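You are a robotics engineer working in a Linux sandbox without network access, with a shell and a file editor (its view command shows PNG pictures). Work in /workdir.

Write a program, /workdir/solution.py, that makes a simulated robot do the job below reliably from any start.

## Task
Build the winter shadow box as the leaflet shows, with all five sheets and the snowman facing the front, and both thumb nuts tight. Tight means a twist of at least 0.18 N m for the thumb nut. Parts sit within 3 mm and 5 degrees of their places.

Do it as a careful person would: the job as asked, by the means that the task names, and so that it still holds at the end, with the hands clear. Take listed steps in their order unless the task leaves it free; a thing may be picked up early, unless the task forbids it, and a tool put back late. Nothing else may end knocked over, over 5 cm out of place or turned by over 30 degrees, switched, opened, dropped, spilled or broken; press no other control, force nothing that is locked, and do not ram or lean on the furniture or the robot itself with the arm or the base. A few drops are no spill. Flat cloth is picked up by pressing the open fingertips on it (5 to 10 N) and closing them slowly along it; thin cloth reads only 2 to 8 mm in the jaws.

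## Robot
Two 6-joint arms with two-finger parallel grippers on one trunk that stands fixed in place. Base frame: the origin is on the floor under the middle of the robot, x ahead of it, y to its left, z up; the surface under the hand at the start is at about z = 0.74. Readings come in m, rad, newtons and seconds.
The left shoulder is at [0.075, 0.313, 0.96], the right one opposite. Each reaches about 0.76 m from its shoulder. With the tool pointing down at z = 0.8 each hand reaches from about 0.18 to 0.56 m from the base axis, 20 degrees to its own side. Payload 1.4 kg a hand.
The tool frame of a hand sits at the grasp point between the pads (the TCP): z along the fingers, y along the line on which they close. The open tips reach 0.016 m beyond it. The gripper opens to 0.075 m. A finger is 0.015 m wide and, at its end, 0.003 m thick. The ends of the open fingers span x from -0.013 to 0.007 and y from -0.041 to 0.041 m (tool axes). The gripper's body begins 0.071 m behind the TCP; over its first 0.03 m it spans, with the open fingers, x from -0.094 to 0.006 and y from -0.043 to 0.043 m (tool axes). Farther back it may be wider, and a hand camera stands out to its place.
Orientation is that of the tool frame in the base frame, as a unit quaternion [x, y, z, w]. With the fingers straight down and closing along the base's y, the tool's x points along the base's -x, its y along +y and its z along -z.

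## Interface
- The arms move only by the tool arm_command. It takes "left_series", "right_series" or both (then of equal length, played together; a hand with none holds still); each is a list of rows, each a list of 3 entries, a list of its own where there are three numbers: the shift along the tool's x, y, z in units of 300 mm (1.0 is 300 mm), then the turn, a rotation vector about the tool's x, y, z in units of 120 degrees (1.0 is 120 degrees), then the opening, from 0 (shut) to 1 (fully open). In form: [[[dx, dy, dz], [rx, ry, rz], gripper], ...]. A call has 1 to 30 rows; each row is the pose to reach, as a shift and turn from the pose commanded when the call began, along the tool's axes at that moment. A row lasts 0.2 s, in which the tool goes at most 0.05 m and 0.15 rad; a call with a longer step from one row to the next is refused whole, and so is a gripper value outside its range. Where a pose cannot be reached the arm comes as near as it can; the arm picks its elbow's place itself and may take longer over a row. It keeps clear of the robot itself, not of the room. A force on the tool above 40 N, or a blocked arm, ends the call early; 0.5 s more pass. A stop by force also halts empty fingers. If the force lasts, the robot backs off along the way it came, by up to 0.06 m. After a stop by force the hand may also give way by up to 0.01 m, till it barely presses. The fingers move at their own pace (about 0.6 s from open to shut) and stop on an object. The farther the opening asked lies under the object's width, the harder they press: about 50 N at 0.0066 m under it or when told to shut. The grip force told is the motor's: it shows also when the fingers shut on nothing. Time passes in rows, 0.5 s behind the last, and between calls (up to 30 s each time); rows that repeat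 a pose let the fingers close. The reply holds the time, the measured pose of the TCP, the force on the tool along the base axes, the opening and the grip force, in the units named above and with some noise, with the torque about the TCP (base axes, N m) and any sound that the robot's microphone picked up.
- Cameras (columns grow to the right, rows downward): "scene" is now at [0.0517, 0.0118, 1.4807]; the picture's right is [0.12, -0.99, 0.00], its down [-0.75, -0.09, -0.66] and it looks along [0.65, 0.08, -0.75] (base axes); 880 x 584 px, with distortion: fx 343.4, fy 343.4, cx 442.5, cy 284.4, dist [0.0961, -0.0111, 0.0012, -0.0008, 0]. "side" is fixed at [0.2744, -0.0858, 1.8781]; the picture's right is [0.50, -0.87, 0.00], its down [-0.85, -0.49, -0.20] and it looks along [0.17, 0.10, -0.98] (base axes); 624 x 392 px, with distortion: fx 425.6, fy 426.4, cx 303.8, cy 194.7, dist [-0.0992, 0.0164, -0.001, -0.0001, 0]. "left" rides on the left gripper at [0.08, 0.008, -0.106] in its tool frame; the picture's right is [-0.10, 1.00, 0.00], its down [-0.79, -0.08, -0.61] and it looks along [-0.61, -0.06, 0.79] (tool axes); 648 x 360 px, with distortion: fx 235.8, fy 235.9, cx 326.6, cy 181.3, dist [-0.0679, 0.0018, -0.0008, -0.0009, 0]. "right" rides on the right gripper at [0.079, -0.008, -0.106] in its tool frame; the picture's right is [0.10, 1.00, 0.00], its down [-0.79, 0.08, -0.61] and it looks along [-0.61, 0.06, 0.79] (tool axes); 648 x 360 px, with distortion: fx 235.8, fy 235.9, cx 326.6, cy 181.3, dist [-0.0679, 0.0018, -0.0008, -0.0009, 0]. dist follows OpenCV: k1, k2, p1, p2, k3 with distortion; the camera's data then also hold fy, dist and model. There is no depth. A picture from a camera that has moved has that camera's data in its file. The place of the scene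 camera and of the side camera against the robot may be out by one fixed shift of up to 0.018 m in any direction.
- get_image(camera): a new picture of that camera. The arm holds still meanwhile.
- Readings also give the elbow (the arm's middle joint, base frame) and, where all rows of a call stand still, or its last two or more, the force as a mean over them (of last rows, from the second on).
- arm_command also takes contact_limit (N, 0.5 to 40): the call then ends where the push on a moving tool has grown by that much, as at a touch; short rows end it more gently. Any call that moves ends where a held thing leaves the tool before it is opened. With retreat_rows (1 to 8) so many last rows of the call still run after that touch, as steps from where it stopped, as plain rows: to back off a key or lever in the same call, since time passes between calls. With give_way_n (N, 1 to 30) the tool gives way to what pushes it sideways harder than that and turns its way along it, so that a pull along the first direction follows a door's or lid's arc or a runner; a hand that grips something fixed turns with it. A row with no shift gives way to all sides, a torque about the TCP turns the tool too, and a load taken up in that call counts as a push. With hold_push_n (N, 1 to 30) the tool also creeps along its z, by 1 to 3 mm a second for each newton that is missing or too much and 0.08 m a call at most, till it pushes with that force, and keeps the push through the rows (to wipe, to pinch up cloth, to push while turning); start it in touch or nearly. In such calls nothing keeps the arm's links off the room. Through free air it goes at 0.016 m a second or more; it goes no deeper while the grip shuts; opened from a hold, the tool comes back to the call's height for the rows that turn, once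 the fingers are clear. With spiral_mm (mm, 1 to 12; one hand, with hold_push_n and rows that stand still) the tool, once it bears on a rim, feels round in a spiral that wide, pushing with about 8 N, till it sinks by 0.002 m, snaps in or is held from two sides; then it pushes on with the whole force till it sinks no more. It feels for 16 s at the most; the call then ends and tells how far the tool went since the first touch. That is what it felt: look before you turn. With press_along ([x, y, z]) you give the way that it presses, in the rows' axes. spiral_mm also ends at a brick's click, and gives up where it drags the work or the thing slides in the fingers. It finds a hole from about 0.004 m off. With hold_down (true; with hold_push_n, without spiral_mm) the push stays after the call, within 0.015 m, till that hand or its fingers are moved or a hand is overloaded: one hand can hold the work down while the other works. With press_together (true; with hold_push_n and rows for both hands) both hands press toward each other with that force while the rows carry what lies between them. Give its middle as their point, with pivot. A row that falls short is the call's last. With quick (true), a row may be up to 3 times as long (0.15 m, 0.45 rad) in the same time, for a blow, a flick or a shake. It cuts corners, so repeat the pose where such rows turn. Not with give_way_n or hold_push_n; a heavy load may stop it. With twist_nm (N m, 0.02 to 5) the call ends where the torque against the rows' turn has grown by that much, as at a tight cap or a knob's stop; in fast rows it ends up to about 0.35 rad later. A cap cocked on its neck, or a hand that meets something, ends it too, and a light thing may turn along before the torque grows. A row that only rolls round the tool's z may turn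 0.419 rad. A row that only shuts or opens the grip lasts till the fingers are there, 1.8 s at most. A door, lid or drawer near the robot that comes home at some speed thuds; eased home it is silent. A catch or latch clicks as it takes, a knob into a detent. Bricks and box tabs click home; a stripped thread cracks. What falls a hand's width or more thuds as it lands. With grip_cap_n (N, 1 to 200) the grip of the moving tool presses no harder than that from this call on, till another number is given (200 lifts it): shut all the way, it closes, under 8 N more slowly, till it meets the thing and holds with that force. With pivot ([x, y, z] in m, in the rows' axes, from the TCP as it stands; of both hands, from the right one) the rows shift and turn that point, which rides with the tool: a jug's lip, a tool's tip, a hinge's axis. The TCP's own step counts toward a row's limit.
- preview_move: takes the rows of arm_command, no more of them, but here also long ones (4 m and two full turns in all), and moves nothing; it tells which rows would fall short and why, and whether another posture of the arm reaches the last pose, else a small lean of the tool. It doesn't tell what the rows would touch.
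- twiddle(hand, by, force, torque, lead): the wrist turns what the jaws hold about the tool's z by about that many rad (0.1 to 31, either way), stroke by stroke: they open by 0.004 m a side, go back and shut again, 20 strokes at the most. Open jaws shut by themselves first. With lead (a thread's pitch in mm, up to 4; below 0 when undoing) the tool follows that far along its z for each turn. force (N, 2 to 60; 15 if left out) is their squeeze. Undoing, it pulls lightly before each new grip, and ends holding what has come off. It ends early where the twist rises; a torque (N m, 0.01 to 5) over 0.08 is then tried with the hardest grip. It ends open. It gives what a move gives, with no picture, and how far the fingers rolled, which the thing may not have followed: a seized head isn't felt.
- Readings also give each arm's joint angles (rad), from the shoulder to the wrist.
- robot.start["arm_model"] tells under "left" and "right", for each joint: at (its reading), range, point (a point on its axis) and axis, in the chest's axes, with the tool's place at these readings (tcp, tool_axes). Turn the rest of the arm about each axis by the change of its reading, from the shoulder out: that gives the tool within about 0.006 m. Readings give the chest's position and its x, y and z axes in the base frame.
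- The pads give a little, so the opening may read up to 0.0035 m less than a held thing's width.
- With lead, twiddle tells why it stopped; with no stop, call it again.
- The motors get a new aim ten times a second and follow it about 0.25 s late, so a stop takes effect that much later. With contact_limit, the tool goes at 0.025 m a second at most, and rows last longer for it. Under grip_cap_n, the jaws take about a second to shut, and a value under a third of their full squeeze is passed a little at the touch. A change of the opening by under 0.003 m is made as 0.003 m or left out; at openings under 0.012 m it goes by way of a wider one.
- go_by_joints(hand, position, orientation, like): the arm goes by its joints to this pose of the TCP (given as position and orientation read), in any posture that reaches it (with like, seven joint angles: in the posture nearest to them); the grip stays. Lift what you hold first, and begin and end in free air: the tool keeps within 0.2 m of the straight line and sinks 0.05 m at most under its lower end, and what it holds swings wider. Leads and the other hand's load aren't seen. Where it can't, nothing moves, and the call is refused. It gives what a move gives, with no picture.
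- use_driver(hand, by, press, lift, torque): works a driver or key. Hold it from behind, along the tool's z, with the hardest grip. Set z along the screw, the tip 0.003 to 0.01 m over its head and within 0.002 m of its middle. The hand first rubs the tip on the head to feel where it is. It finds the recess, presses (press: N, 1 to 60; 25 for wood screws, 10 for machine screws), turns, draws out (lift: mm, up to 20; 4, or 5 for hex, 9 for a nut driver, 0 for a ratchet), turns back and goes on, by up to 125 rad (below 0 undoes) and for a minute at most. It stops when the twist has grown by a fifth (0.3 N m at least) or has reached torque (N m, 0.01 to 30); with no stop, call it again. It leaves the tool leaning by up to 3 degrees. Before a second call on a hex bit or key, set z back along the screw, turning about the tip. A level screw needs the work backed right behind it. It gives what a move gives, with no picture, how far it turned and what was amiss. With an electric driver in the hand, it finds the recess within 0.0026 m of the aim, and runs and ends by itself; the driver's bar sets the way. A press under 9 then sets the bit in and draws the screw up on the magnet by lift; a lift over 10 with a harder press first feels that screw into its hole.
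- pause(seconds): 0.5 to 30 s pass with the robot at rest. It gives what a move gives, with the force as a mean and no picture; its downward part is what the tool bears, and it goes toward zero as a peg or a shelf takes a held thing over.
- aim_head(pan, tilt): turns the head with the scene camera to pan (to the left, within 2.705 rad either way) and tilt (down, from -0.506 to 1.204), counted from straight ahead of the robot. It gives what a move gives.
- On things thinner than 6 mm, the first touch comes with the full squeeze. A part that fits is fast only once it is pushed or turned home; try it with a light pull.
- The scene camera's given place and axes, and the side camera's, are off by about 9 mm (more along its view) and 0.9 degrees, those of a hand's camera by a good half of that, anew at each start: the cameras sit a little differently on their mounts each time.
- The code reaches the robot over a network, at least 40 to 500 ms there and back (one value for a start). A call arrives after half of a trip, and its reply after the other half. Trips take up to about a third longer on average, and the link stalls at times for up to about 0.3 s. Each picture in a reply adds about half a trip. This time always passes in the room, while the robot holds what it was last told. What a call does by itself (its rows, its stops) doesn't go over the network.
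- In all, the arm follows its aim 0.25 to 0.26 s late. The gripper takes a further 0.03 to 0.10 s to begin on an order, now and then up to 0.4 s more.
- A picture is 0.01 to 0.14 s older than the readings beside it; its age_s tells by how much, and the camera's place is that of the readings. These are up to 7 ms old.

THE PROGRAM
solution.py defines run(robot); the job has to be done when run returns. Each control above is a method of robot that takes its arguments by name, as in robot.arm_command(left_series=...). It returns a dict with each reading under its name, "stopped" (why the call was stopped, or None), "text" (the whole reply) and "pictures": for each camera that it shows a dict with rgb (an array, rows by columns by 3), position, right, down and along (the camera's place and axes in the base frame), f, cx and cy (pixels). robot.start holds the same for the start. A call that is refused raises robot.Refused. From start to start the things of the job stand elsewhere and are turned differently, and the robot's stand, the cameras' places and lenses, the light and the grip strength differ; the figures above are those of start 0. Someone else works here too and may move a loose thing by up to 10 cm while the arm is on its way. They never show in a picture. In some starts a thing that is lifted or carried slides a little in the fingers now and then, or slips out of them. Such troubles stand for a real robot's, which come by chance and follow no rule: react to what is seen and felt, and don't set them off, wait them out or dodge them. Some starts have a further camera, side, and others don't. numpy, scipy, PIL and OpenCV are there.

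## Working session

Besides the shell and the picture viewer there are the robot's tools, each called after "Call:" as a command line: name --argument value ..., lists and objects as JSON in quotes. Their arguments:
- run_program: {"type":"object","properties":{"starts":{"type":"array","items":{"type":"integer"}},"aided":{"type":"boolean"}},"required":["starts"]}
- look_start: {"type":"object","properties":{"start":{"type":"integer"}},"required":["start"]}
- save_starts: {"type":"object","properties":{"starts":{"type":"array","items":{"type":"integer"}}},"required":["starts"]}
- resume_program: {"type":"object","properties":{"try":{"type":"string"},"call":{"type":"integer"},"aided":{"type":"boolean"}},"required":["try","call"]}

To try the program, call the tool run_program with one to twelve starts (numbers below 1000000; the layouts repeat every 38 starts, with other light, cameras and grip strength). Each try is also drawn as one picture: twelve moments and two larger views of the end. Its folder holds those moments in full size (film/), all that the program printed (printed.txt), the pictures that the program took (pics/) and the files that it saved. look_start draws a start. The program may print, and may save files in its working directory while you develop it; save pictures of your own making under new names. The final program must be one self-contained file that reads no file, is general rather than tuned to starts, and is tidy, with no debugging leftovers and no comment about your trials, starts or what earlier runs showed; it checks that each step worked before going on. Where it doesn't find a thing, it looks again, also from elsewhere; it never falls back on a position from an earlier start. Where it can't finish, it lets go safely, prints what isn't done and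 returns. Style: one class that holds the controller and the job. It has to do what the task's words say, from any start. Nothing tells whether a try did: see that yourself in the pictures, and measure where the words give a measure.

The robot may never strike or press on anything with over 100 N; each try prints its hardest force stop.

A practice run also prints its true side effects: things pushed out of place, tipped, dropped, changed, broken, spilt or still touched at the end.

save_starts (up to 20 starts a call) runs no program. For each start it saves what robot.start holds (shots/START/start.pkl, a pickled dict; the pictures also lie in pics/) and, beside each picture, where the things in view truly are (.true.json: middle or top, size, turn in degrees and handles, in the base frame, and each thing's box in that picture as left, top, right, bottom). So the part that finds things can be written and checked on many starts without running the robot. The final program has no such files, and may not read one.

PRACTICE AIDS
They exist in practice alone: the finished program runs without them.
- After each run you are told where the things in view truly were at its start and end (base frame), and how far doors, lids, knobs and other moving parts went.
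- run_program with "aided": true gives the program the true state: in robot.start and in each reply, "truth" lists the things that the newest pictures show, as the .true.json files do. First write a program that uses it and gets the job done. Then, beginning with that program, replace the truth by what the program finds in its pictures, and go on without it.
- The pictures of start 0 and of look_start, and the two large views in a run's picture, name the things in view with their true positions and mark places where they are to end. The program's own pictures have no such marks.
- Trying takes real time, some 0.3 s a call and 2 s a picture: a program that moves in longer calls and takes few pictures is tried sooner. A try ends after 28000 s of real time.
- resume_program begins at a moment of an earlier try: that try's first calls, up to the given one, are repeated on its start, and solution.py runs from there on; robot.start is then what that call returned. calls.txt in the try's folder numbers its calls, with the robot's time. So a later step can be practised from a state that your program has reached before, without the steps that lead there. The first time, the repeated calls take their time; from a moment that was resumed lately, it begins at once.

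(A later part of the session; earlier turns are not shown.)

View /workdir/v/a.png

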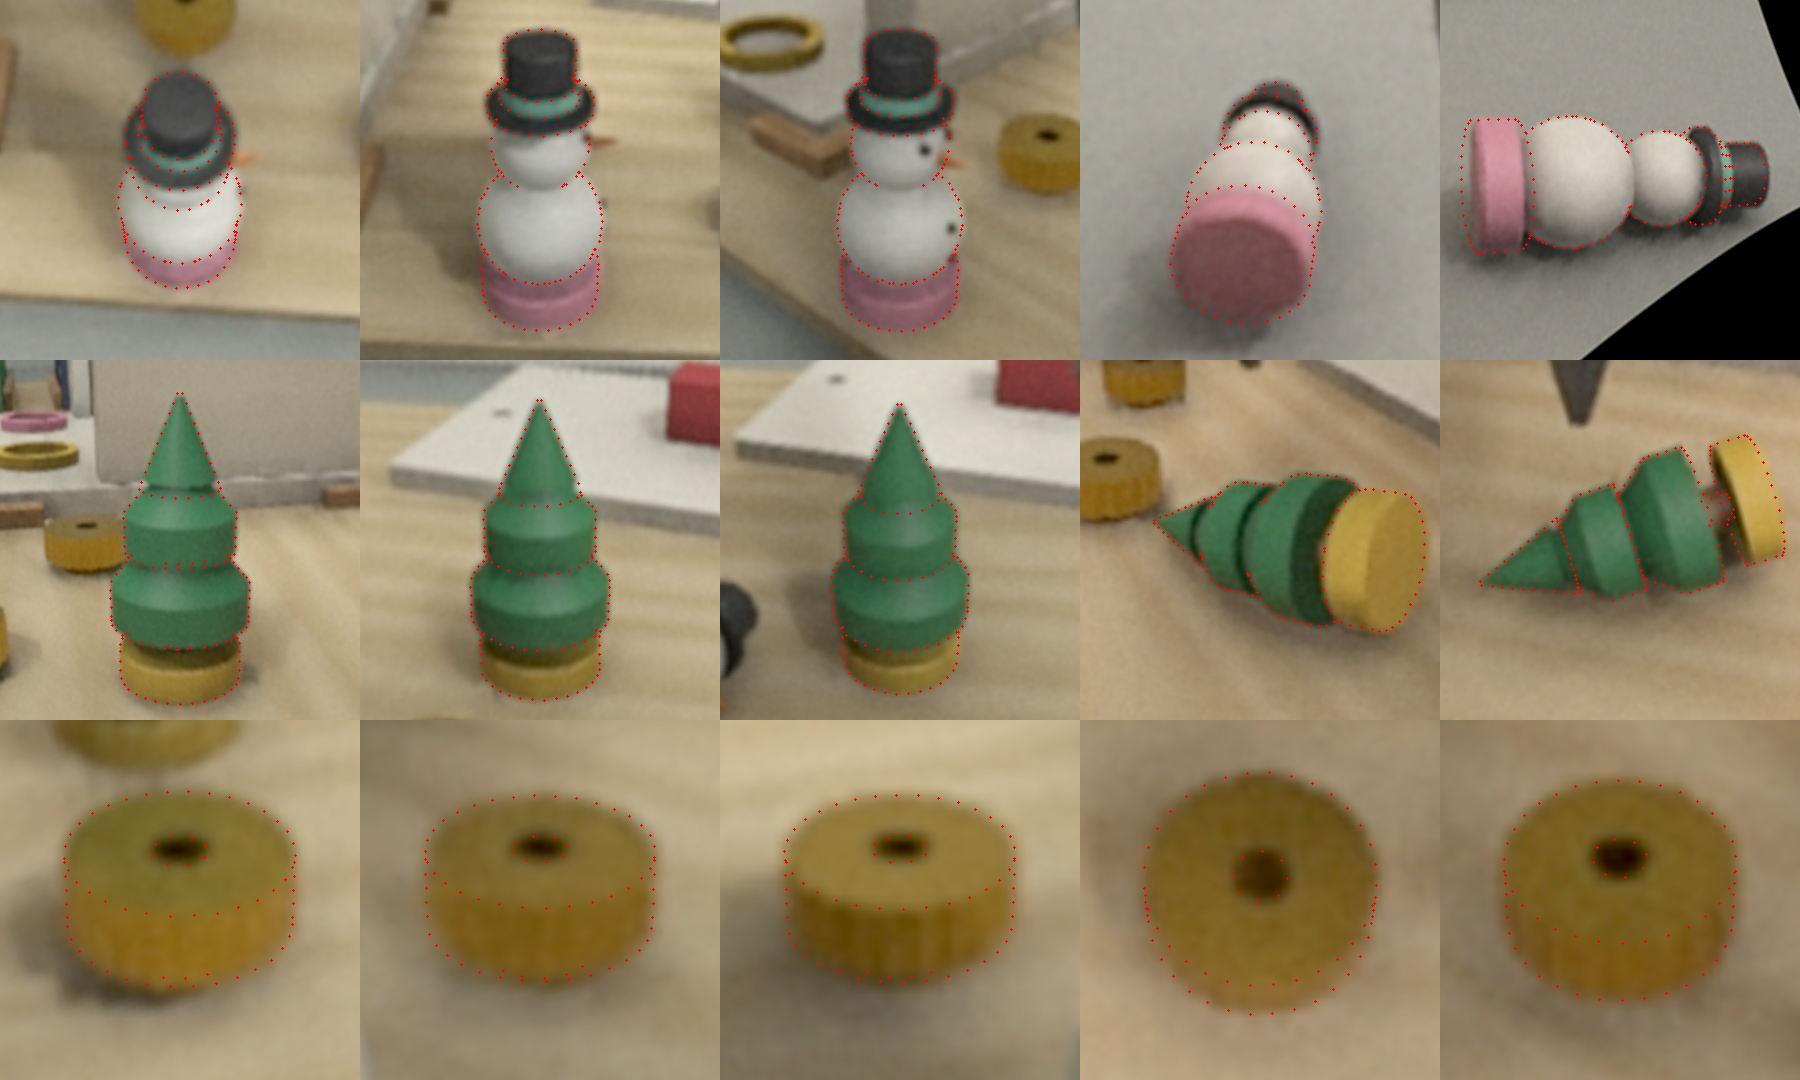

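```bash
cd /workdir && cat > t16.py <<'E'
exec(open('t15.py').read().split('def snow')[0])
def roof(p):
    th,kx,ky,ox,hx,hy,hr=p
    edges=[];
    for (x0,x1,y,z0,z1,n) in((-56,56,92,0,th,16),(ox-kx,ox+kx,ky,th,30,6)):
        c=[(x0,-y),(x1,-y),(x1,y),(x0,y)]
        for a,b in zip(c,c[1:]+c[:1]):
            edges+=[line((*a,z1),(*b,z1),n),line((*a,z0),(*b,z0),n),line((*a,z0),(*a,z1),3 if n<10 else 1)]
    for s in(1,-1): edges.append(circle(np.array([hx,s*hy,th])*MM,hr*MM,10))
    return np.vstack(edges),[solid((-56,-92,0),(56,92,th)),solid((ox-kx,-ky,th),(ox+kx,ky,30))]
p=np.array([8,10,16,0,0,80,3.5]); obs=[]
for run in keep:
    for tag,v,tr in keep[run]:
        for t in tr:
            if 'roof' not in t['name']: continue
            X=np.array(t['centre']); T=pose(X-[0,0,.015],rz((t['yaw']+90)*DEG)); O,S=roof(p)
            if np.linalg.norm(X-v.pose[:3,3])>.36 or in_sight(v,moved(T,O)[:,:3]).mean()<.8: continue
            f=fit_pose([v],lambda e:O,T,[.003]*3+[.02]*3,own=S)
            if f.match>.5: obs.append([v,f.pose,f.match])
print([round(o[2],2) for o in obs])
def score(p):
    O,S=roof(p); s=0
    for v,T,_ in obs:
        pts,px,nr=visible(v,moved(T,O),moved_solids(T,S)); o,w=probe(v,px,nr,2); s+=np.mean(w*np.exp(-(o/.7)**2))
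    return s/len(obs)
for st in(2,1,1,.5,.5,.3,.2):
    s0=score(p)
    for k in range(len(p)):
        for e in(st,-st):
            q=p.copy(); q[k]+=e; s=score(q)
            if s>s0: p,s0=q,s;break
    O,S=roof(p)
    for o in obs:
        f=fit_pose([o[0]],lambda e:O,o[1],[.001]*3+[.01]*3,own=S,reaches=(3,2)); o[1:]=f.pose,f.match
print(s0,p,[round(o[2],2) for o in obs])
obs.sort(key=lambda o:np.linalg.norm(o[0].pose[:3,3]-o[1][:3,3]))
ims=[crop(v,T[:3,3],visible(v,moved(T,O),moved_solids(T,S))[0],.11,560) for v,T,_ in obs[:3]]
# studs
cls=load_class('''
    def solids(self): return moved_solids(self.box,FRAME_SOLIDS+BOARD_SOLIDS)
''')
obs=[]
for run,fy in(('010_start7',.138),('008_start2',-.012),('008_start19',.038)):
    for tag,v,tr in keep[run]:
        if tag!='frame': continue
        B=pose((.513,fy,.74)); f=fit_pose([v],lambda e:FRAME_OUTLINE,B,[.003]*3+[.02]*3,own=FRAME_SOLIDS,reaches=(4,3,2,2))
        if f.match>.8: obs.append((v,f.pose))
print(len(obs))
def stud(p):
    x,y,r,H=p
    return turned_model([(r,123,'a')]+ball(H-r,r,H-r,H,'a')+[(0,H,'a')])
def sc(p,ret=None):
    m=stud(p); s=[]
    for v,B in obs:
        for e in(1,-1):
            T=B@pose((p[0]*MM,e*p[1]*MM,0))
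            if np.linalg.norm(apply(T,[0,0,.13])-v.pose[:3,3])>.2: continue
            pts,px,nr=visible(v,moved(T,turned_outline(m,apply(inv(T),v.pose[:3,3]))),[])
            if len(pts)<10: continue
            o,w=probe(v,px,nr,2); s.append(np.mean(w*np.exp(-(o/.7)**2)))
            if ret is not None: ret.append((np.linalg.norm(apply(T,[0,0,.13])-v.pose[:3,3]),v,apply(T,[0,0,.13]),pts))
    return np.mean(s)
p=np.array([20,80,3,140.5])
for st in(1,1,.5,.5,.3,.2,.1):
    s0=sc(p)
    for k in range(len(p)):
        for e in(st,-st):
            q=p.copy(); q[k]+=e; s=sc(q)
            if s>s0: p,s0=q,s;break
r=[];print(sc(p,r),p); r.sort(key=lambda a:a[0])
save('a',np.vstack([np.hstack(ims),np.hstack([crop(v,X,pts,.018,280) for _,v,X,pts in r[:6]])]))
E
time python3 t16.py
```

```text
[0.73, 0.65, 0.64, 0.79, 0.64, 0.76, 0.62, 0.77, 0.69, 0.76, 0.68, 0.74, 0.68, 0.71, 0.68, 0.67, 0.9, 0.83, 0.85]
0.7471055845151805 [ 8.   9.  17.3  0.   0.  78.   3.1] [0.93, 0.91, 0.88, 0.76, 0.94, 0.88, 0.77, 0.88, 0.81, 0.96, 0.92, 0.95, 0.92, 0.76, 0.84, 0.78, 0.9, 0.87, 0.87]
106Traceback (most recent call last):
  File "/workdir/t16.py", line 68, in <module>
    q=p.copy(); q[k]+=e; s=sc(q)
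                           ~~^^^
  File "/workdir/t16.py", line 53, in sc
    m=stud(p); s=[]
  File "/workdir/t16.py", line 51, in stud
    return turned_model([(r,123,'a')]+ball(H-r,r,H-r,H,'a')+[(0,H,'a')])
                                      ~~~~^^^^^^^^^^^^^^^^^
  File "/workdir/src/b_model.py", line 129, in ball
    angles = np.linspace(math.asin((low - centre) / radius), math.asin((high - centre) / radius), 9)[:-1]
                                                             ~~~~~~~~~^^^^^^^^^^^^^^^^^^^^^^^^^^
ValueError: math domain error

real	0m9.231s
user	0m7.277s
sys	0m0.440s
```

View /workdir/v/a.png

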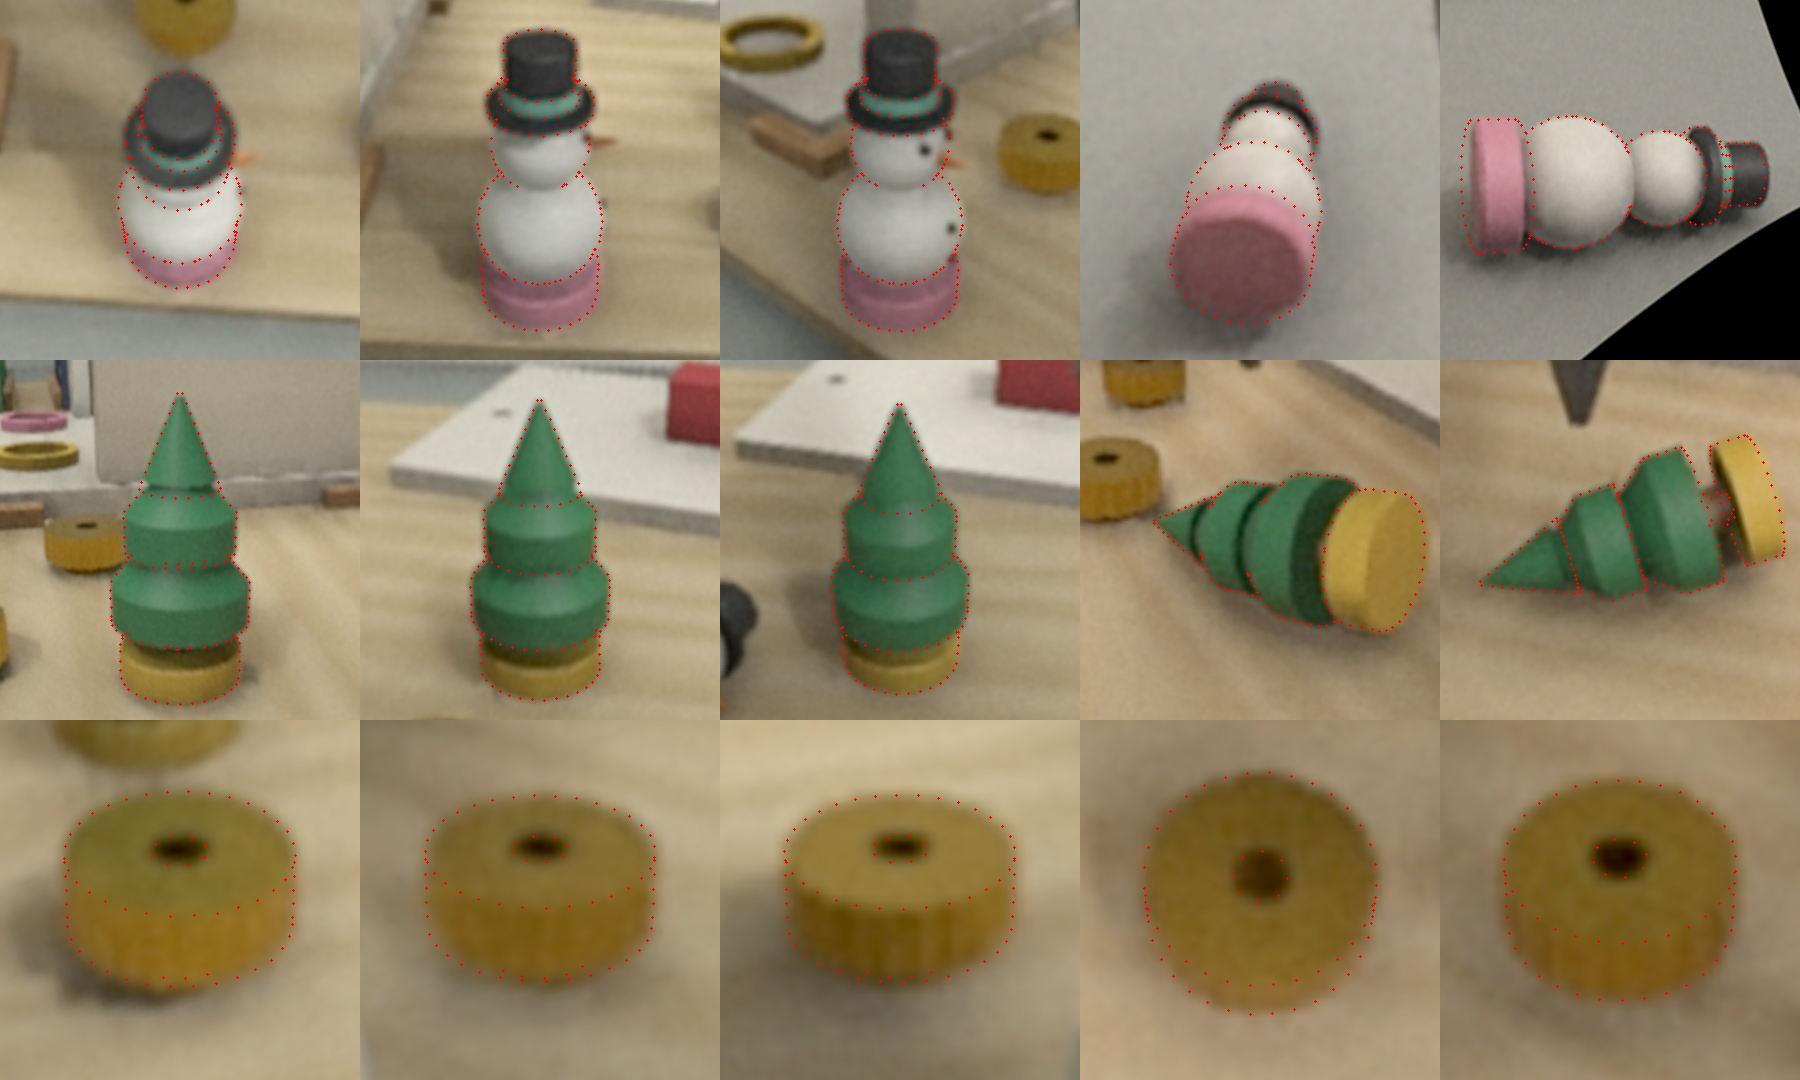

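```bash
cd /workdir && python3 - <<'E'
s=open('src/b_model.py').read()
s=s.replace("angles = np.linspace(math.asin((low - centre) / radius), math.asin((high - centre) / radius), 9)[:-1]","angles = np.linspace(*np.arcsin(np.clip((np.array([low, high]) - centre) / radius, -1, 1)), 9)[:-1]")
open('src/b_model.py','w').write(s)
s=open('t16.py').read()
s=s.replace("p=np.array([20,80,3,140.5])","p=np.array([20,78,3,140.5])").replace("save('a',np.vstack([np.hstack(ims),np.hstack([crop(v,X,pts,.018,280) for _,v,X,pts in r[:6]])]))","save('a',np.hstack([crop(v,X,pts,.018,240) for _,v,X,pts in r[:5]]))")
open('t16.py','w').write(s)
E
python3 t16.py
```

```text
[0.73, 0.65, 0.64, 0.79, 0.64, 0.76, 0.62, 0.77, 0.69, 0.76, 0.68, 0.74, 0.68, 0.71, 0.68, 0.67, 0.9, 0.83, 0.85]
0.7471055845151805 [ 8.   9.  17.3  0.   0.  78.   3.1] [0.93, 0.91, 0.88, 0.76, 0.94, 0.88, 0.77, 0.88, 0.81, 0.96, 0.92, 0.95, 0.92, 0.76, 0.84, 0.78, 0.9, 0.87, 0.87]
106
0.6850752667272921 [ 20.1  78.6   2.9 141.6]
```

View /workdir/v/a.png

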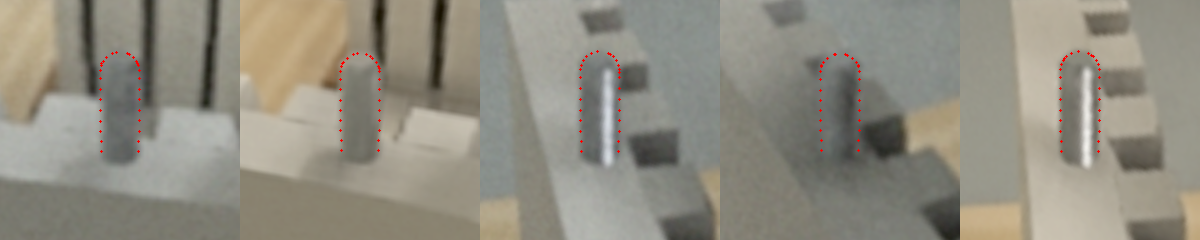

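```bash
cd /workdir && cat > t17.py <<'E'
from lib import *
import json,os
def alltruth(i):
    out={}
    for c in('side','left','right','scene'):
        if os.path.exists(f'shots/{i}/pics/000_{c}.true.json'):
            for t in truth(i,c):
                k=t['name']
                if k=='thumb nut':
                    out.setdefault('nuts',{})[tuple(t['centre'])]=t
                else: out[k]=t
    return out
if __name__=='__main__':
  for i in range(38):
    T=alltruth(i); sh=[(k,t) for k,t in T.items() if k.endswith('sheet')]
    k,t=sh[0]; f=np.array(t['centre'][:2])-[{'fir':-76,'nig':-31,'fro':14,'sno':59,'vil':104}[k[:3]]*MM,.235]
    s=f'{i:2d} {f[0]*1000:.0f},{f[1]*1000:4.0f} '
    r=lambda t:'%4.0f,%4.0f'%tuple((np.array(t['centre'][:2])-f)*1000)
    for k in('wooden snowman figure','wooden fir figure','shadow box roof'):
        t=T.get(k); s+='| '+(f"{r(t)} {t['yaw']:4.0f} {'L' if t['tilt']>45 else ' '}" if t else ' '*16)
    print(s+'| '+' '.join(r(t)+('!' if t['tilt']>5 else '') for t in T.get('nuts',{}).values()), [ (t['yaw'],t['tilt']) for k,t in sh if t['yaw']!=-90 or t['tilt']] or '')
E
python3 t17.py
```

```text
 0 563,  38 |  -29,-355  -35  |  -82,-263   16  |   72,-228  -90  |  -46,-127  -90,-185 
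 1 563,  38 | -131,-257 -166  |  -72,-286   21  |   49,-296  -79  |  -41,-140  -76,-200 
 2 513, -12 | -100,-143    6  |  -27,-211 -143  |   97,-255   77  |  -41,-140  -76,-200 
 3 513, -62 | -130, -78  -10  | -112,-129  107  |   98,-244  -70  |  -41,-140  -76,-200 
 4 513,  38 | -116,-373  -84  | -113,-269  -87  |   72,-228  -90  |  -41,-140  -76,-200 
 5 513, -12 |  -99,-285  -19  | -131,-364 -101  |   66,-263  104  |  -41,-140  -87,-212 
 6 563, -12 |  -96,-283  -11  | -101,-126  173  |   77,-280 -141  |  -41,-140  -92,-176 
 7 513, 138 |   -2,-414   -4 L|  -65,-416  -51 L|   72,-228  -90  |  -50,-155  -93,-231 
 8 513,  38 |  -81,-280  -19  | -111,  15   51  |   61,-292    8  |  -57,-126  -76,-200 
 9 513, -62 | -101,-140   11  | -192,-253  114 L|   72,-228  -90  |  -41,-140  -77,-221 
10 513,  88 | -100,-280  120  |  -89,-420    8 L|   71,-321  138  |  -33,-171  -72,-230 
11 563, -12 |  -68,-348  171  |  -28,-277   96  |   72,-228  -90  |  -41,-140  -91,-216 
12 513, -12 | -130,-160  -12  | -165,-308   39 L|   72,-228  -90  |  -41,-140  -76,-200 
13 513, -62 | -101,-286   49  | -104,-359   58  |   72,-228  -90  |  -41,-140  -83,-177 
14 563, -62 | -108,-294 -136  |  -93,-127  -41  |   81,-263   80  |  -30,-152  -84,-212 
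15 563, -62 | -171,-189   88 L| -106,-125  171  |   93,-313   69  |  -41,-140  -56,-207 
16 563, -12 | -167,-329  -94 L|  -62,-265   57  |   72,-228  -90  |  -23,-120  -76,-200 
17 513, -62 | -173,-268  114 L|  -94,-140  -86  |   72,-228  -90  |  -41,-140  -76,-200 
18 563,  38 | -164,-332  -81 L|  -93,-124    1  |   72,-228  -90  |  -41,-140  -60,-185 
19 513,  38 |   27,-352   72  |  -43,-297 -111  |   72,-228  -90  |  -41,-140  -76,-200 
20 513, -12 | -171,-270   83 L|  -77,-375   21  |   72,-228  -90  |  -26,-185  -61,-244 
21 513, -62 |   85,-375  -22  | -106,-255   26  |   72,-228  -90  |  -41,-140  -89,-170 
22 563, -12 |  -86,-150 -151  | -171,-355   36 L|   77,-308  -59  |  -41,-140  -76,-200 
23 513, -62 |  -21,-281  -82  | -161,  27 -102 L|   83,-270  -77  |  -46,-206  -74,-252 
24 563, -12 |  -36,-374   62  | -178,-187 -116 L|   72,-228  -90  |  -30,-151  -76,-200 
25 513,  38 | -105,-419 -177 L| -178,-239  -40 L|   80,-306 -106  |  -41,-119  -76,-200 
26 513, 138 |  -52,-358  -41  | -131,-101  159  |   72,-228  -90  |  -52,-172  -95,-243 
27 513,  88 |  -84,-119   69  |  -95,-374  169  |   60,-309  102  |  -41,-140  -63,-238 
28 513,  38 |  -46,-301    9  |  -87,-253   47  |   87,-249  -72  |  -41,-140  -92,-159 
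29 563, -12 | -174,-240   61 L| -102,-145 -149  |   72,-228  -90  |  -47,-155  -76,-200 
30 513,  88 | -179,-260  -83 L|  -34,-188  173  |   72,-228  -90  |  -41,-116  -58,-242 
31 563, -12 |  -96,-374  159  | -192, -15  139 L|   72,-228  -90  |  -41,-140  -93,-175 
32 513, 138 |  -28,-292 -177  | -190,-239   93 L|   72,-228  -90  |  -28,-181  -76,-200 
33 513,  88 | -131,-159   69  |  -94,-268  -67  |   57,-339  -60  |  -41,-140  -78,-217 
34 563, -12 | -164,-253   89 L|   14,-410 -157 L|   72,-228  -90  |  -41,-140  -93,-178 
35 563, -12 |  -56,-358  -56  |  -31,-202  106  |   73,-310 -100  |  -41,-140  -89,-249 
36 563, -62 |  -94,-153 -103  |    6,-358  -35  |   72,-228  -90  |  -41,-140  -82,-248 
37 563, -12 | -173, -48  -86 L|  -63,-275 -162  |   72,-228  -90  |  -30,-121  -66,-228 
```

```bash
cd /workdir && cat > t18.py <<'E'
from lib import *
from t17 import alltruth
def box_of(i):
    T=alltruth(i); k,t=[(k,t) for k,t in T.items() if k.endswith('sheet')][0]
    return pose(np.r_[np.array(t['centre'][:2])-[{'fir':-76,'nig':-31,'fro':14,'sno':59,'vil':104}[k[:3]]*MM,.235],.74])
if __name__=='__main__':
  ims=[]
  for i in (1,3,4,7,9,12,14,20,23,25,31,34):
    v=make_view(start(i)['pictures']['scene']); B=box_of(i)
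    P=np.stack(np.broadcast_arrays(np.arange(.2,-.3,-.002)[:,None],np.arange(.4,-.56,-.002)[None],.01),-1)
    ims.append(cv2.remap(v.rgb,project(v,apply(B,P)).astype(np.float32),None,cv2.INTER_LINEAR))
  save('a',grid(ims,3))
E
python3 t18.py
```

```text
(no output)
```

View /workdir/v/a.png

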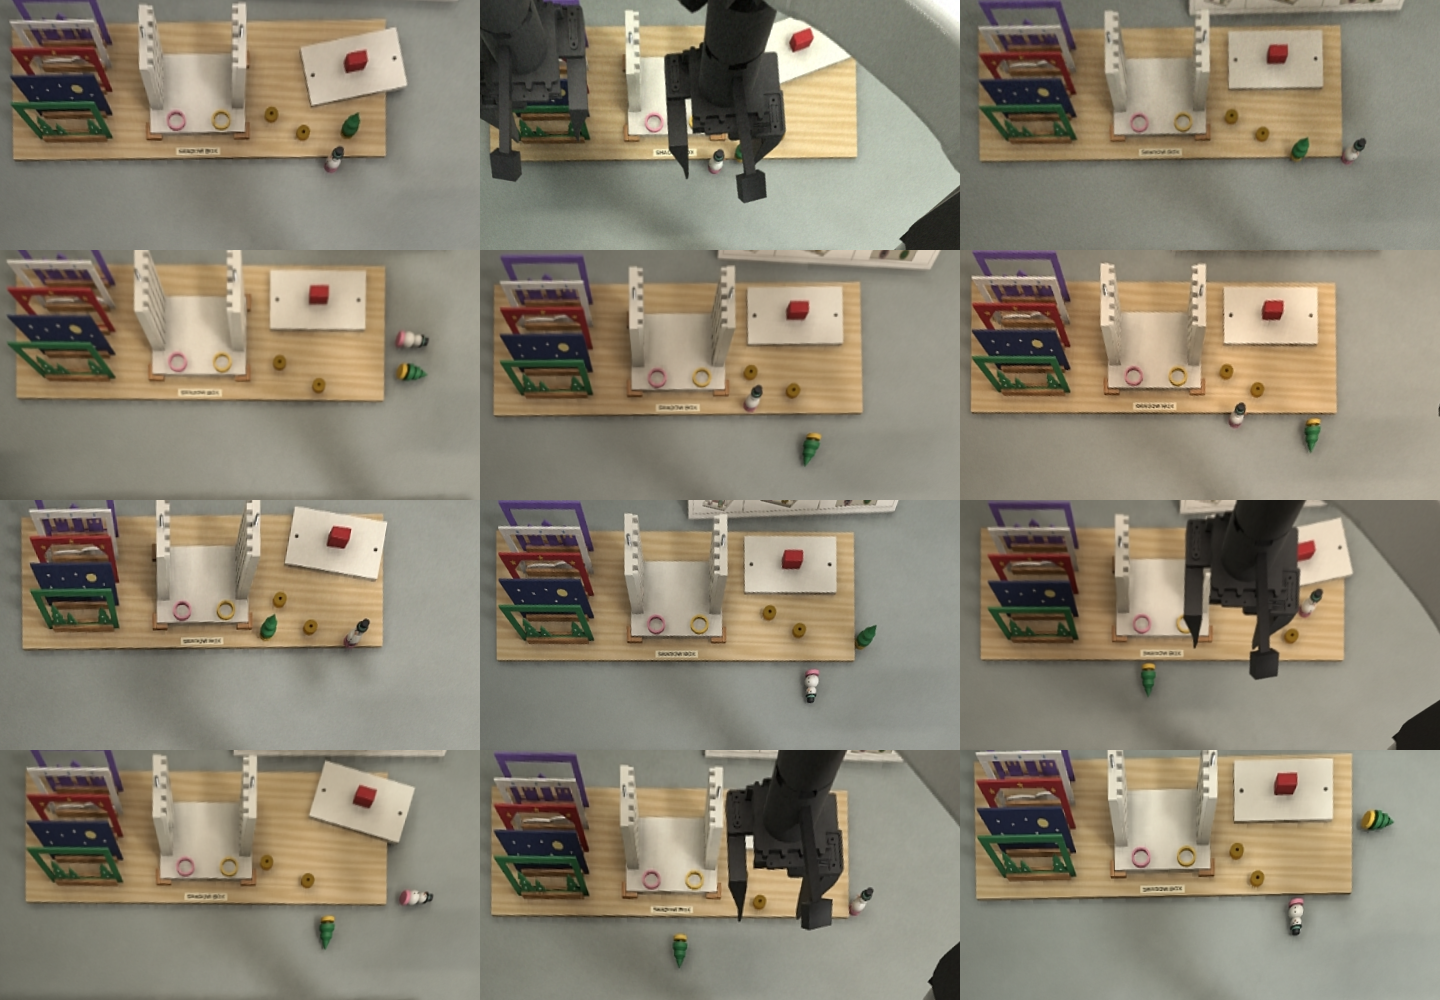

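```bash
cd /workdir && python3 - <<'E'
s=open('src/b_model.py').read()
s=s.replace("9 * MM, 21 * MM, 123 * MM, 140.5 * MM","9 * MM, 21 * MM, 123 * MM, 141.5 * MM")
s=s.replace("STUDS = np.array([[20, 80], [20, -80]]) * MM","STUDS = np.array([[20, 78.3], [20, -78.3]]) * MM")
s=s[:s.index("def turned_model")]
s+='''def ball(centre, radius, low, high, colour):
    angles = np.linspace(*np.arcsin(np.clip((np.array([low, high]) - centre) / radius, -1, 1)), 9)[:-1]
    return [(radius * math.cos(a), centre + radius * math.sin(a), colour) for a in angles]


def band(radii, heights, lean=0.0, count=16):
    """Points on circles about z, each with a surface normal that leans up from the level by lean."""
    rings = [circle((0, 0, z * MM), r * MM, count, 1) for r, z in np.broadcast(radii, heights)]
    points = np.vstack(rings)
    return np.c_[points[:, :3], points[:, 6:8] * math.cos(lean), np.full(len(points), math.sin(lean))]


def turned_part(profile, **facts):
    """A solid of revolution about z, from rows of radius, height and the colour of the way to the next row."""
    rim = np.array([row[:2] for row in profile], float) * MM
    normals, colours = unit(np.diff(rim, axis=0)[:, ::-1] * [1, -1]), [row[2] for row in profile]
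    levels = np.arange(rim[0, 1] + 0.5 * MM, rim[-1, 1], 1.5 * MM)
    radii = np.interp(levels, rim[:, 1], rim[:, 0])

    def outline(eye):
        bearing, out = math.atan2(eye[1], eye[0]), math.hypot(eye[0], eye[1])
        rows = [np.zeros((0, 9))]
        for k, (a, b, (nr, nz)) in enumerate(zip(rim, rim[1:], normals)):
            cosine = (nr * a[0] - nz * (eye[2] - a[1])) / (nr * out + 1e-12)
            for angle in (math.acos(cosine), -math.acos(cosine)) if abs(cosine) < 1 else ():
                ends = [rz(bearing + angle) @ [r, 0, z] for r, z in (a, b)]
                rows.append(line(*ends, max(1, round(np.linalg.norm(b - a) / (2 * MM))), scale=1))
            if k:
                ring = circle((0, 0, a[1]), a[0], max(6, round(a[0] / (0.4 * MM))))
                radial = ring[:, :2] @ eye[:2] / max(a[0], 1e-6) - a[0]
                below, above = (n[0] * radial + n[1] * (eye[2] - a[1]) > 0 for n in normals[k - 1:k + 1])
                rows.append(ring[(below | above) if colours[k - 1] != colours[k] else below != above])
        rows = np.vstack(rows)
        way = (eye - rows[:, :3])[:, None]
        along = (levels - rows[:, 2:3]) / (way[..., 2] + 1e-9)
        passing = np.linalg.norm(rows[:, None, :2] + along[..., None] * way[..., :2], axis=-1)
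        return rows[~((along > 0) & (passing < radii - 0.35 * MM)).any(1)]

    radius, height = rim.max(0)
    step = np.linspace(0, height, 1 + math.ceil(height / 0.02))
    widths = [radii[(levels > a) & (levels < b)].max() for a, b in zip(step, step[1:])]
    return SimpleNamespace(
        outline=outline, own=[], radius=radius, height=height, **facts,
        solids=[solid((-w, -w, a), (w, w, b), scale=1) for w, a, b in zip(widths, step, step[1:])])


def brick_outline(x, y, low, high, count):
    corners = [(-x, -y), (x, -y), (x, y), (-x, y)]
    return np.vstack([line((*a, z0), (*(a if z0 != z1 else b), z1), count if z0 == z1 else 2)
                      for a, b in zip(corners, corners[1:] + corners[:1])
                      for z0, z1 in ((low, low), (high, high), (low, high))])


def square_part(outline, solids, **facts):
    return SimpleNamespace(outline=lambda eye: outline, own=solids, solids=solids, **facts)


# A part's paint tells where each colour shows on it; its first colour is the one to look for.
# Its waist is the height of the place to grip, and its width the size across that place.
STUD = turned_part([(2.9, 123, "steel")] + ball(138.6, 2.9, 138.6, 141.5, "steel") + [(0, 141.5, "steel")])
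SNOWMAN = turned_part(
    [(0, 0, "pink"), (12.6, 0, "pink"), (12.6, 7.2, "pink")] + ball(19, 13, 7.2, 30.6, "white")
    + ball(38.2, 9.5, 30.6, 45.9, "white")
    + [(5.5, 45.9, "black"), (10, 45.9, "black"), (10, 48.1, "black"), (7.5, 48.1, "teal"), (7.5, 51, "teal"),
       (6.5, 51, "black"), (6.5, 59, "black"), (0, 59, "black")],
    paint={"pink": np.vstack([band(12.6, [1.5, 5]), band(8, 0, -math.pi / 2)]),
           "white": np.vstack([band(12.5, [17, 23], 0.2), band(9, 37)]),
           "black": np.vstack([band(6.5, [53, 57]), band(4, 59, math.pi / 2)])},
    waist=19 * MM, width=26 * MM, lying=(95 * DEG, 12.6 * MM))
FIR = turned_part(
    [(0, 0, "yellow"), (12.6, 0, "yellow"), (12.6, 7, "yellow"), (3.5, 7, "brown"), (3.5, 13, "green"),
     (14.3, 13, "green"), (14.3, 20.7, "green"), (8.5, 28, "green"), (11.1, 28, "green"), (11.1, 35.8, "green"),
     (6.6, 41, "green"), (8, 41, "green"), (0, 60, "green")],
    paint={"green": np.vstack([band(14, [15, 20]), band([10.5, 11, 6.5, 3], [25, 33, 44, 52], 0.4)]),
           "yellow": np.vstack([band(12.6, [1.5, 5]), band(8, 0, -math.pi / 2)])},
    waist=18 * MM, width=28.5 * MM, lying=(101 * DEG, 14.2 * MM))
NUT = turned_part(
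    [(0, 0, "brass"), (6, 0, "brass"), (6, 3.7, "brass"), (12.7, 3.7, "brass"), (12.7, 13, "face"), (3, 13, "hole"),
     (0, 13, "hole")],
    paint={"yellow": np.vstack([band([6, 11], 13, math.pi / 2), band(12.7, [6, 11])]),
           "not yellow": band(19, 8, math.pi / 2)},
    waist=9 * MM, width=25.6 * MM, lying=None)
ROOF = square_part(
    np.vstack([brick_outline(56, 92, 0, 8, 16), brick_outline(9, 17.2, 8, 30, 5)]
              + [circle(np.array([0, y, 8]) * MM, 3.1 * MM, 10) for y in (-78, 78)]),
    [solid((-56, -92, 0), (56, 92, 8)), solid((-9, -17.2, 8), (9, 17.2, 30))],
    paint={"red": np.vstack([band([3, 8], 30, math.pi / 2), band(9, [14, 24])]),
           "white": band([42, 52], 8, math.pi / 2)},
    waist=21 * MM, lying=None)
BOX_PAINT = {colour: band(15.4, 24, math.pi / 2) + np.r_[RINGS[name], 0, 0, 0, 0]
             for name, colour in (("snowman", "pink"), ("fir", "yellow"))}


def box_outline(eye):
    studs = [moved(pose((x, y, 0)), STUD.outline(eye - [x, y, 0])[::2]) for x, y in STUDS]
    return np.vstack([FRAME_OUTLINE, BOARD_OUTLINE, *studs])
'''
open('src/b_model.py','w').write(s)
E
cat > src/d_colour.py <<'E'


def ramp(value, zero, one):
    return np.clip((value - zero) / (one - zero), 0, 1)


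def colour_maps(view):
    """For each of the kit's colours, how much each pixel has it."""
    red, green, blue = np.log(cv2.GaussianBlur(view.rgb.astype(np.float32), (0, 0), 0.6) + 6).transpose(2, 0, 1)
    warm, cold, free = red - green, blue - green, view.covered == 0
    grey = free & (np.abs(warm) < 0.2) & (np.abs(cold) < 0.2)
    if grey.mean() > 0.05:
        warm, cold = warm - np.median(warm[grey]), cold - np.median(cold[grey])
    light = green - np.median(green[free])
    maps = {"pink": ramp(warm, 0.08, 0.35) * ramp(cold, -0.06, 0.1) * ramp(warm - cold, 0.8, 0.55)
            * ramp(warm - cold, -0.1, 0.05),
            "green": ramp(-warm, 0.2, 0.5) * ramp(-cold, 0.1, 0.3),
            "yellow": ramp(-cold, 0.55, 0.95) * ramp(warm, 0.6, 0.42) * ramp(warm, -0.1, 0.08),
            "red": ramp(warm - np.abs(cold), 0.5, 0.9),
            "orange": ramp(warm, 0.3, 0.55) * ramp(-cold, 0.15, 0.4),
            "blue": ramp(cold, 0.25, 0.5) * ramp(warm, 0.0, -0.2),
            "purple": ramp(cold, 0.3, 0.6) * ramp(warm, 0.0, 0.15),
            "white": ramp(np.hypot(warm, cold), 0.3, 0.15) * ramp(light, -0.7, 0.0),
            "black": ramp(light, -0.45, -0.95)}
    maps["not yellow"] = 1 - maps["yellow"]
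    return {colour: (image * free).astype(np.float32) for colour, image in maps.items()}


def peaks(image, blur, least, count):
    """The pixels of the highest hills of a map."""
    soft = cv2.GaussianBlur(image, (0, 0), blur)
    rows, columns = np.nonzero((soft == cv2.dilate(soft, np.ones((int(4 * blur) | 1,) * 2))) & (soft > least))
    return np.c_[columns, rows][np.argsort(-soft[rows, columns])[:count]].astype(float)


def paint_scores(view, maps, paint, poses):
    """How well a part's colours show at each of many poses, from 0 to 1."""
    seen, scores = inv(view.pose) @ poses, []
    for colour, dots in paint.items():
        points = np.einsum("nij,kj->nki", seen[:, :3, :3], dots[:, :3]) + seen[:, None, :3, 3]
        facing = np.maximum(-(np.einsum("nij,kj->nki", seen[:, :3, :3], dots[:, 3:]) * unit(points)).sum(-1), 0)
        scores.append((lookup(view, maps[colour], to_pixels(view, points)) * facing).sum(1) / (facing.sum(1) + 0.3))
    return np.exp(np.mean(np.log(np.array(scores) + 0.01), 0))


def scatter(centre, span, count, turns):
    """Poses on a level grid round a point, with each of the given rotations."""
    steps = np.linspace(-span, span, count)
    poses = np.tile(np.eye(4), (len(turns), count, count, 1, 1))
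    poses[..., :3, :3] = np.array(turns)[:, None, None]
    poses[..., :3, 3] = centre + np.stack(np.broadcast_arrays(steps[:, None], steps, 0.0), -1)
    return poses.reshape(-1, 4, 4)
E
cat > src/g_find.py <<'E'

    # ------------------------------------------------------------ finding things

    def find_box(self, view):
        """Searches a whole view for the box, by its two rings and then by its edges."""
        maps, guesses = colour_maps(view), []
        for pixel in peaks(maps["pink"], 3, 0.03, 12):
            poses = scatter(at_height(view, pixel, self.table + FLOOR_TOP), 0.012, 7,
                            [rz(a) for a in np.arange(-40, 41, 4) * DEG]) @ pose(-np.r_[RINGS["snowman"], FLOOR_TOP])
            scores = paint_scores(view, maps, BOX_PAINT, poses)
            guesses.append((scores.max(), poses[scores.argmax()]))
        fits = [fit_pose([view], box_outline, guess @ pose(R=rz(turn)), [0.02] * 3 + [0.02, 0.02, 0.1],
                         own=FRAME_SOLIDS + BOARD_SOLIDS, reaches=(8, 6, 4, 3, 2, 2))
                for _, guess in sorted(guesses, key=lambda guess: -guess[0])[:3] for turn in (0, -0.04, 0.04)]
        best = max(fits, key=lambda fit: fit.match * min(fit.count, 300), default=None)
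        if best is None or best.match < 0.55 or best.count < 200:
            return False
        self.state[48:] = *best.pose[:2, 3], heading(best.pose)
        self.doubt[48:], self.doubt[:, 48:] = 0, 0
        self.loosen_box(0.02, 0.03)
        return True

    def ground(self, points, radius=0.0):
        """The height of what lies under each point; not a number where a step is too near to stand on."""
        x, y = apply(inv(self.box), points)[..., :2].T
        height = np.zeros(np.shape(x))
        for _, low, high in (BOARD_SOLIDS[0], FRAME_SOLIDS[0]):
            out = np.maximum(np.maximum(low[0] - x, x - high[0]), np.maximum(low[1] - y, y - high[1]))
            height = np.where(out < 0.002, high[2], np.where(out < radius, np.nan, height))
        return self.table + height

    def seek(self, view, part, allowed):
        """Places in a view at which a part's colours show, the best first; allowed(points) bounds the search."""
        maps, found = colour_maps(view), []
        key = next(iter(part.paint))
        dots = np.mean(part.paint[key][:, :3], 0)
        turns = [(np.eye(3), 0.0)]
        if part.lying:
            turns += [(rz(a * DEG) @ ry(part.lying[0]), part.lying[1]) for a in range(0, 360, 15)]
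        pixel_size = (view.pose[2, 3] - self.table) / view.focus[0]
        for pixel in peaks(maps[key], 0.004 / pixel_size, 0.08, 60):
            spot = at_height(view, pixel, self.table + BOARD_TOP + dots[2])
            if not allowed(spot[None])[0] or any(np.linalg.norm(spot - T[:3, 3]) < 0.02 for _, T in found):
                continue
            poses = np.vstack([scatter(spot - R @ dots, 0.02, 11, [R]) for R, _ in turns])
            lifts = np.repeat([lift for _, lift in turns], 121)
            for _ in range(2):
                poses[:, 2, 3] = lifts + self.ground(poses[:, :3, 3] + poses[:, :3, 2] * part.waist, 0.008)
                real = np.isfinite(poses[:, 2, 3]) & allowed(np.nan_to_num(poses[:, :3, 3]))
                scores = paint_scores(view, maps, part.paint, np.nan_to_num(poses)) * real
                score, best, lifts = scores.max(), np.nan_to_num(poses[scores.argmax()]), lifts[scores.argmax()]
                poses = scatter(best[:3, 3], 0.004, 9, [rz(a * DEG) @ best[:3, :3] for a in (0, -4, 4, -8, 8)])
            found.append((score, best))
        return sorted(found, key=lambda hit: -hit[0])
E
cat > t19.py <<'E'
from t18 import *
cls=load_class('''
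    def solids(self): return moved_solids(self.box,FRAME_SOLIDS+BOARD_SOLIDS+[solid((x-2,165,9),(x+2,305,109)) for x in RAILS_X/MM])
''')
for i in range(38):
    st=start(i); b=cls(SimpleNamespace(start=st)); v=b.view_of('scene',st['pictures']['scene']); t0=time.time()
    ok=b.find_box(v); B=box_of(i); s=f'{i} {ok} {(b.state[48:]-[*B[:2,3],0])*1000} {time.time()-t0:.1f}'
    if ok:
        b.state[48:]=*B[:2,3],0
        s+=f' {b.sight_box(v,True)}'
        def allowed(P):
            x,y,_=apply(inv(b.box),P).T
            return (x<.15)&(x>-.35)&(y<.15)&(y>-.56)&~((abs(x)<.075)&(abs(y)<.09))
        T=alltruth(i); t0=time.time()
        for part,ts in((SNOWMAN,[T.get('wooden snowman figure')]),(FIR,[T.get('wooden fir figure')]),(NUT,list(T['nuts'].values())),(ROOF,[T['shadow box roof']])):
            hits=b.seek(v,part,allowed); s+=' |'
            for sc,P in hits[:len(ts)+1]:
                if sc<.1: continue
                d=min(np.linalg.norm(apply(P,[0,0,t['size'][2]/2])-t['centre']) for t in ts)
                s+=f' {sc:.2f}:{d*1000:.0f}'+('L' if P[2,2]<.5 else '')
        s+=f' {time.time()-t0:.1f}'
    print(s)
E
python3 - <<'E'
s=open('/workdir/src/f_look.py').read()
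s=s.replace("outline, box, solids = np.vstack([FRAME_OUTLINE, BOARD_OUTLINE]), self.box, self.solids()","box, solids = self.box, self.solids()\n        outline = box_outline(apply(inv(box), view.pose[:3, 3]))")
open('/workdir/src/f_look.py','w').write(s.rstrip('\n')+'\n')
E
python3 t19.py
```

```text
Traceback (most recent call last):
  File "/workdir/t19.py", line 1, in <module>
    from t18 import *
  File "/workdir/t18.py", line 1, in <module>
    from lib import *
  File "/workdir/lib.py", line 2, in <module>
    for _f in sorted(glob.glob('/workdir/src/[a-d]_*.py')): exec(compile(open(_f).read(),_f,'exec'))
                                                            ~~~~^^^^^^^^^^^^^^^^^^^^^^^^^^^^^^^^^^^^
  File "/workdir/src/b_model.py", line 152, in <module>
    STUD = turned_part([(2.9, 123, "steel")] + ball(138.6, 2.9, 138.6, 141.5, "steel") + [(0, 141.5, "steel")])
  File "/workdir/src/b_model.py", line 133, in turned_part
    widths = [radii[(levels > a) & (levels < b)].max() for a, b in zip(step, step[1:])]
              ~~~~~~~~~~~~~~~~~~~~~~~~~~~~~~~~~~~~~~^^
ValueError: zero-size array to reduction operation maximum which has no identity
```

```bash
cd /workdir && sed -i 's/step = np.linspace(0, height, 1 + math.ceil(height \/ 0.02))/step = np.linspace(rim[0, 1], height, 1 + math.ceil((height - rim[0, 1]) \/ 0.02))/' src/b_model.py && python3 t19.py
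```

```text
Traceback (most recent call last):
  File "/workdir/t19.py", line 16, in <module>
    hits=b.seek(v,part,allowed); s+=' |'
  File "/tmp/cls.py", line 307, in seek
    score, best, lifts = scores.max(), np.nan_to_num(poses[scores.argmax()]), lifts[scores.argmax()]
                                                                              ~~~~~^^^^^^^^^^^^^^^^^
IndexError: invalid index to scalar variable.
```

```bash
cd /workdir && python3 - <<'E'
s=open('src/g_find.py').read()
s=s.replace("""                score, best, lifts = scores.max(), np.nan_to_num(poses[scores.argmax()]), lifts[scores.argmax()]
                poses = scatter(best[:3, 3], 0.004, 9, [rz(a * DEG) @ best[:3, :3] for a in (0, -4, 4, -8, 8)])
""","""                score, best = scores.max(), np.nan_to_num(poses[scores.argmax()])
                poses = scatter(best[:3, 3], 0.004, 9, [rz(a * DEG) @ best[:3, :3] for a in (0, -4, 4, -8, 8)])
                lifts = np.full(len(poses), lifts[scores.argmax()])
""")
open('src/g_find.py','w').write(s)
E
python3 t19.py
```

```text
0 True [-1.62 16.53 22.21] 0.6 True | 0.55:4 0.21:183L | 0.58:5 | 0.89:2 0.87:3 0.39:72 | 0.99:2 0.8
1 True [-11.81   2.96   3.41] 0.7 True | 0.76:2 0.21:218L | 0.57:4 | 0.85:2 0.83:3 0.39:82 | 0.99:4 1.4
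2 True [  8.76 -12.86  -9.39] 0.9 True | 0.70:3 | 0.59:3 | 0.91:3 0.90:2 0.54:14 | 0.99:2 0.6
3 False [-513.   62.    0.] 0.5
4 True [-2.6   1.   10.81] 0.9 True | 0.76:2 | 0.29:4 | 0.86:3 0.86:2 | 0.99:4 0.7
5 True [15.39  7.71 -5.98] 0.7 True | 0.70:3 | 0.29:3 | 0.88:2 0.87:2 | 0.99:5 0.6
6 True [-1.35  0.54  1.39] 1.4 True | 0.50:5 0.21:211L | 0.55:29L | 0.83:2 0.81:1 | 0.97:2 1.1
7 False [-513. -138.    0.] 0.7
8 False [-513.  -38.    0.] 0.7
9 True [-19.54   7.06   5.07] 0.7 True | 0.65:2 0.21:227L | 0.60:5L | 0.88:3 0.87:2 0.47:95 | 0.99:2 1.2
10 True [ 7.45  6.27 -3.62] 0.8 True | 0.69:2 | 0.68:7L | 0.90:3 0.88:2 0.73:176 | 0.99:1 0.7
11 True [-4.01 17.88  6.01] 0.7 True | 0.65:5 | 0.61:4 | 0.90:2 0.88:2 0.45:76 | 0.99:1 0.7
12 False [-513.   12.    0.] 0.7
13 True [ 5.41 10.97  4.78] 0.6 True | | 0.36:17 | 0.89:1 0.38:171 | 0.5
14 True [22.7  -2.82  3.56] 0.7 True | 0.76:4 0.21:225L | 0.52:4 | 0.89:1 0.88:3 0.32:88 | 0.99:6 0.8
15 True [ 3.07  8.23 13.79] 0.7 True | 0.87:2L 0.21:326L | 0.33:8 | 0.88:2 0.86:2 | 0.99:2 1.0
16 True [ 6.91  6.04 12.61] 0.6 True | 0.89:3L | 0.59:3 | 0.88:2 0.88:2 0.42:55 | 0.99:1 0.9
17 False [-513.   62.    0.] 0.6
18 False [-563.  -38.    0.] 0.7
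19 True [ -6.09  -1.9  -13.84] 0.7 True | 0.72:5 | 0.65:3 | 0.91:1 0.90:1 0.43:91 | 1.00:3 0.8
20 True [-1.45  8.15  4.88] 0.8 True | 0.85:2L | 0.43:4 | 0.92:2 0.91:2 0.29:130 | 1.00:4 0.6
21 False [-513.   62.    0.] 0.7
22 False [-563.   12.    0.] 0.6
23 False [-513.   62.    0.] 0.5
24 True [  3.73 -22.85  -5.74] 0.6 True | 0.67:4 | 0.62:4L | 0.87:3 0.86:2 0.48:71 | 0.98:4 0.7
25 True [ 10.78 -11.87  -6.76] 0.6 True | 0.77:3L 0.21:239L | 0.64:7L | 0.87:1 0.86:2 0.47:85 | 0.99:3 1.0
26 True [ 18.23 -13.39  -6.94] 0.6 True | 0.75:4 0.23:210L | | 0.89:2 0.88:2 | 0.99:3 0.8
27 True [ 9.5  -1.79  2.95] 0.6 True | 0.53:4 | 0.27:6 | 0.86:1 0.85:3 | 0.99:3 0.7
28 True [ 3.49 21.9  16.88] 0.7 True | 0.62:3 | 0.49:3 | 0.88:1 0.87:2 0.37:87 | 0.99:1 0.6
29 True [  5.49  16.05 -12.4 ] 0.6 False | 0.91:15L | 0.74:35L | 0.92:18 0.91:16 0.32:72 | 0.99:15 0.7
30 True [ 8.38  2.08 -5.43] 0.6 True | 0.91:6L | 0.62:8 | 0.90:3 0.90:4 0.42:61 | 0.99:9 0.8
31 False [-563.   12.    0.] 0.6
32 True [ 7.09 -1.8   3.41] 0.6 True | 0.74:3 | 0.65:4L 0.63:4L | 0.90:1 0.89:1 0.50:98 | 0.99:5 1.0
33 True [ 9.77 27.26 16.33] 0.6 True | 0.74:2 | 0.54:4 | 0.88:2 0.87:2 0.31:49 | 0.99:1 0.7
34 True [ 7.99 -2.92  7.49] 0.6 True | 0.89:2L | 0.64:5L | 0.89:2 0.89:1 0.74:244 | 1.00:2 0.6
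35 True [-12.    -0.01   8.2 ] 0.6 True | 0.62:5 0.20:156L | 0.57:4 | 0.90:2 0.89:2 0.42:58 | 1.00:1 0.8
36 True [ 4.8  -8.05 -0.52] 0.6 True | 0.64:2 | 0.66:5 | 0.90:2 0.89:2 0.47:131 | 0.99:6 0.6
37 True [ 6.22 14.79  4.54] 0.6 True | 0.93:2L | 0.53:4 | 0.86:2 0.86:1 0.39:46 | 0.99:4 0.6
```

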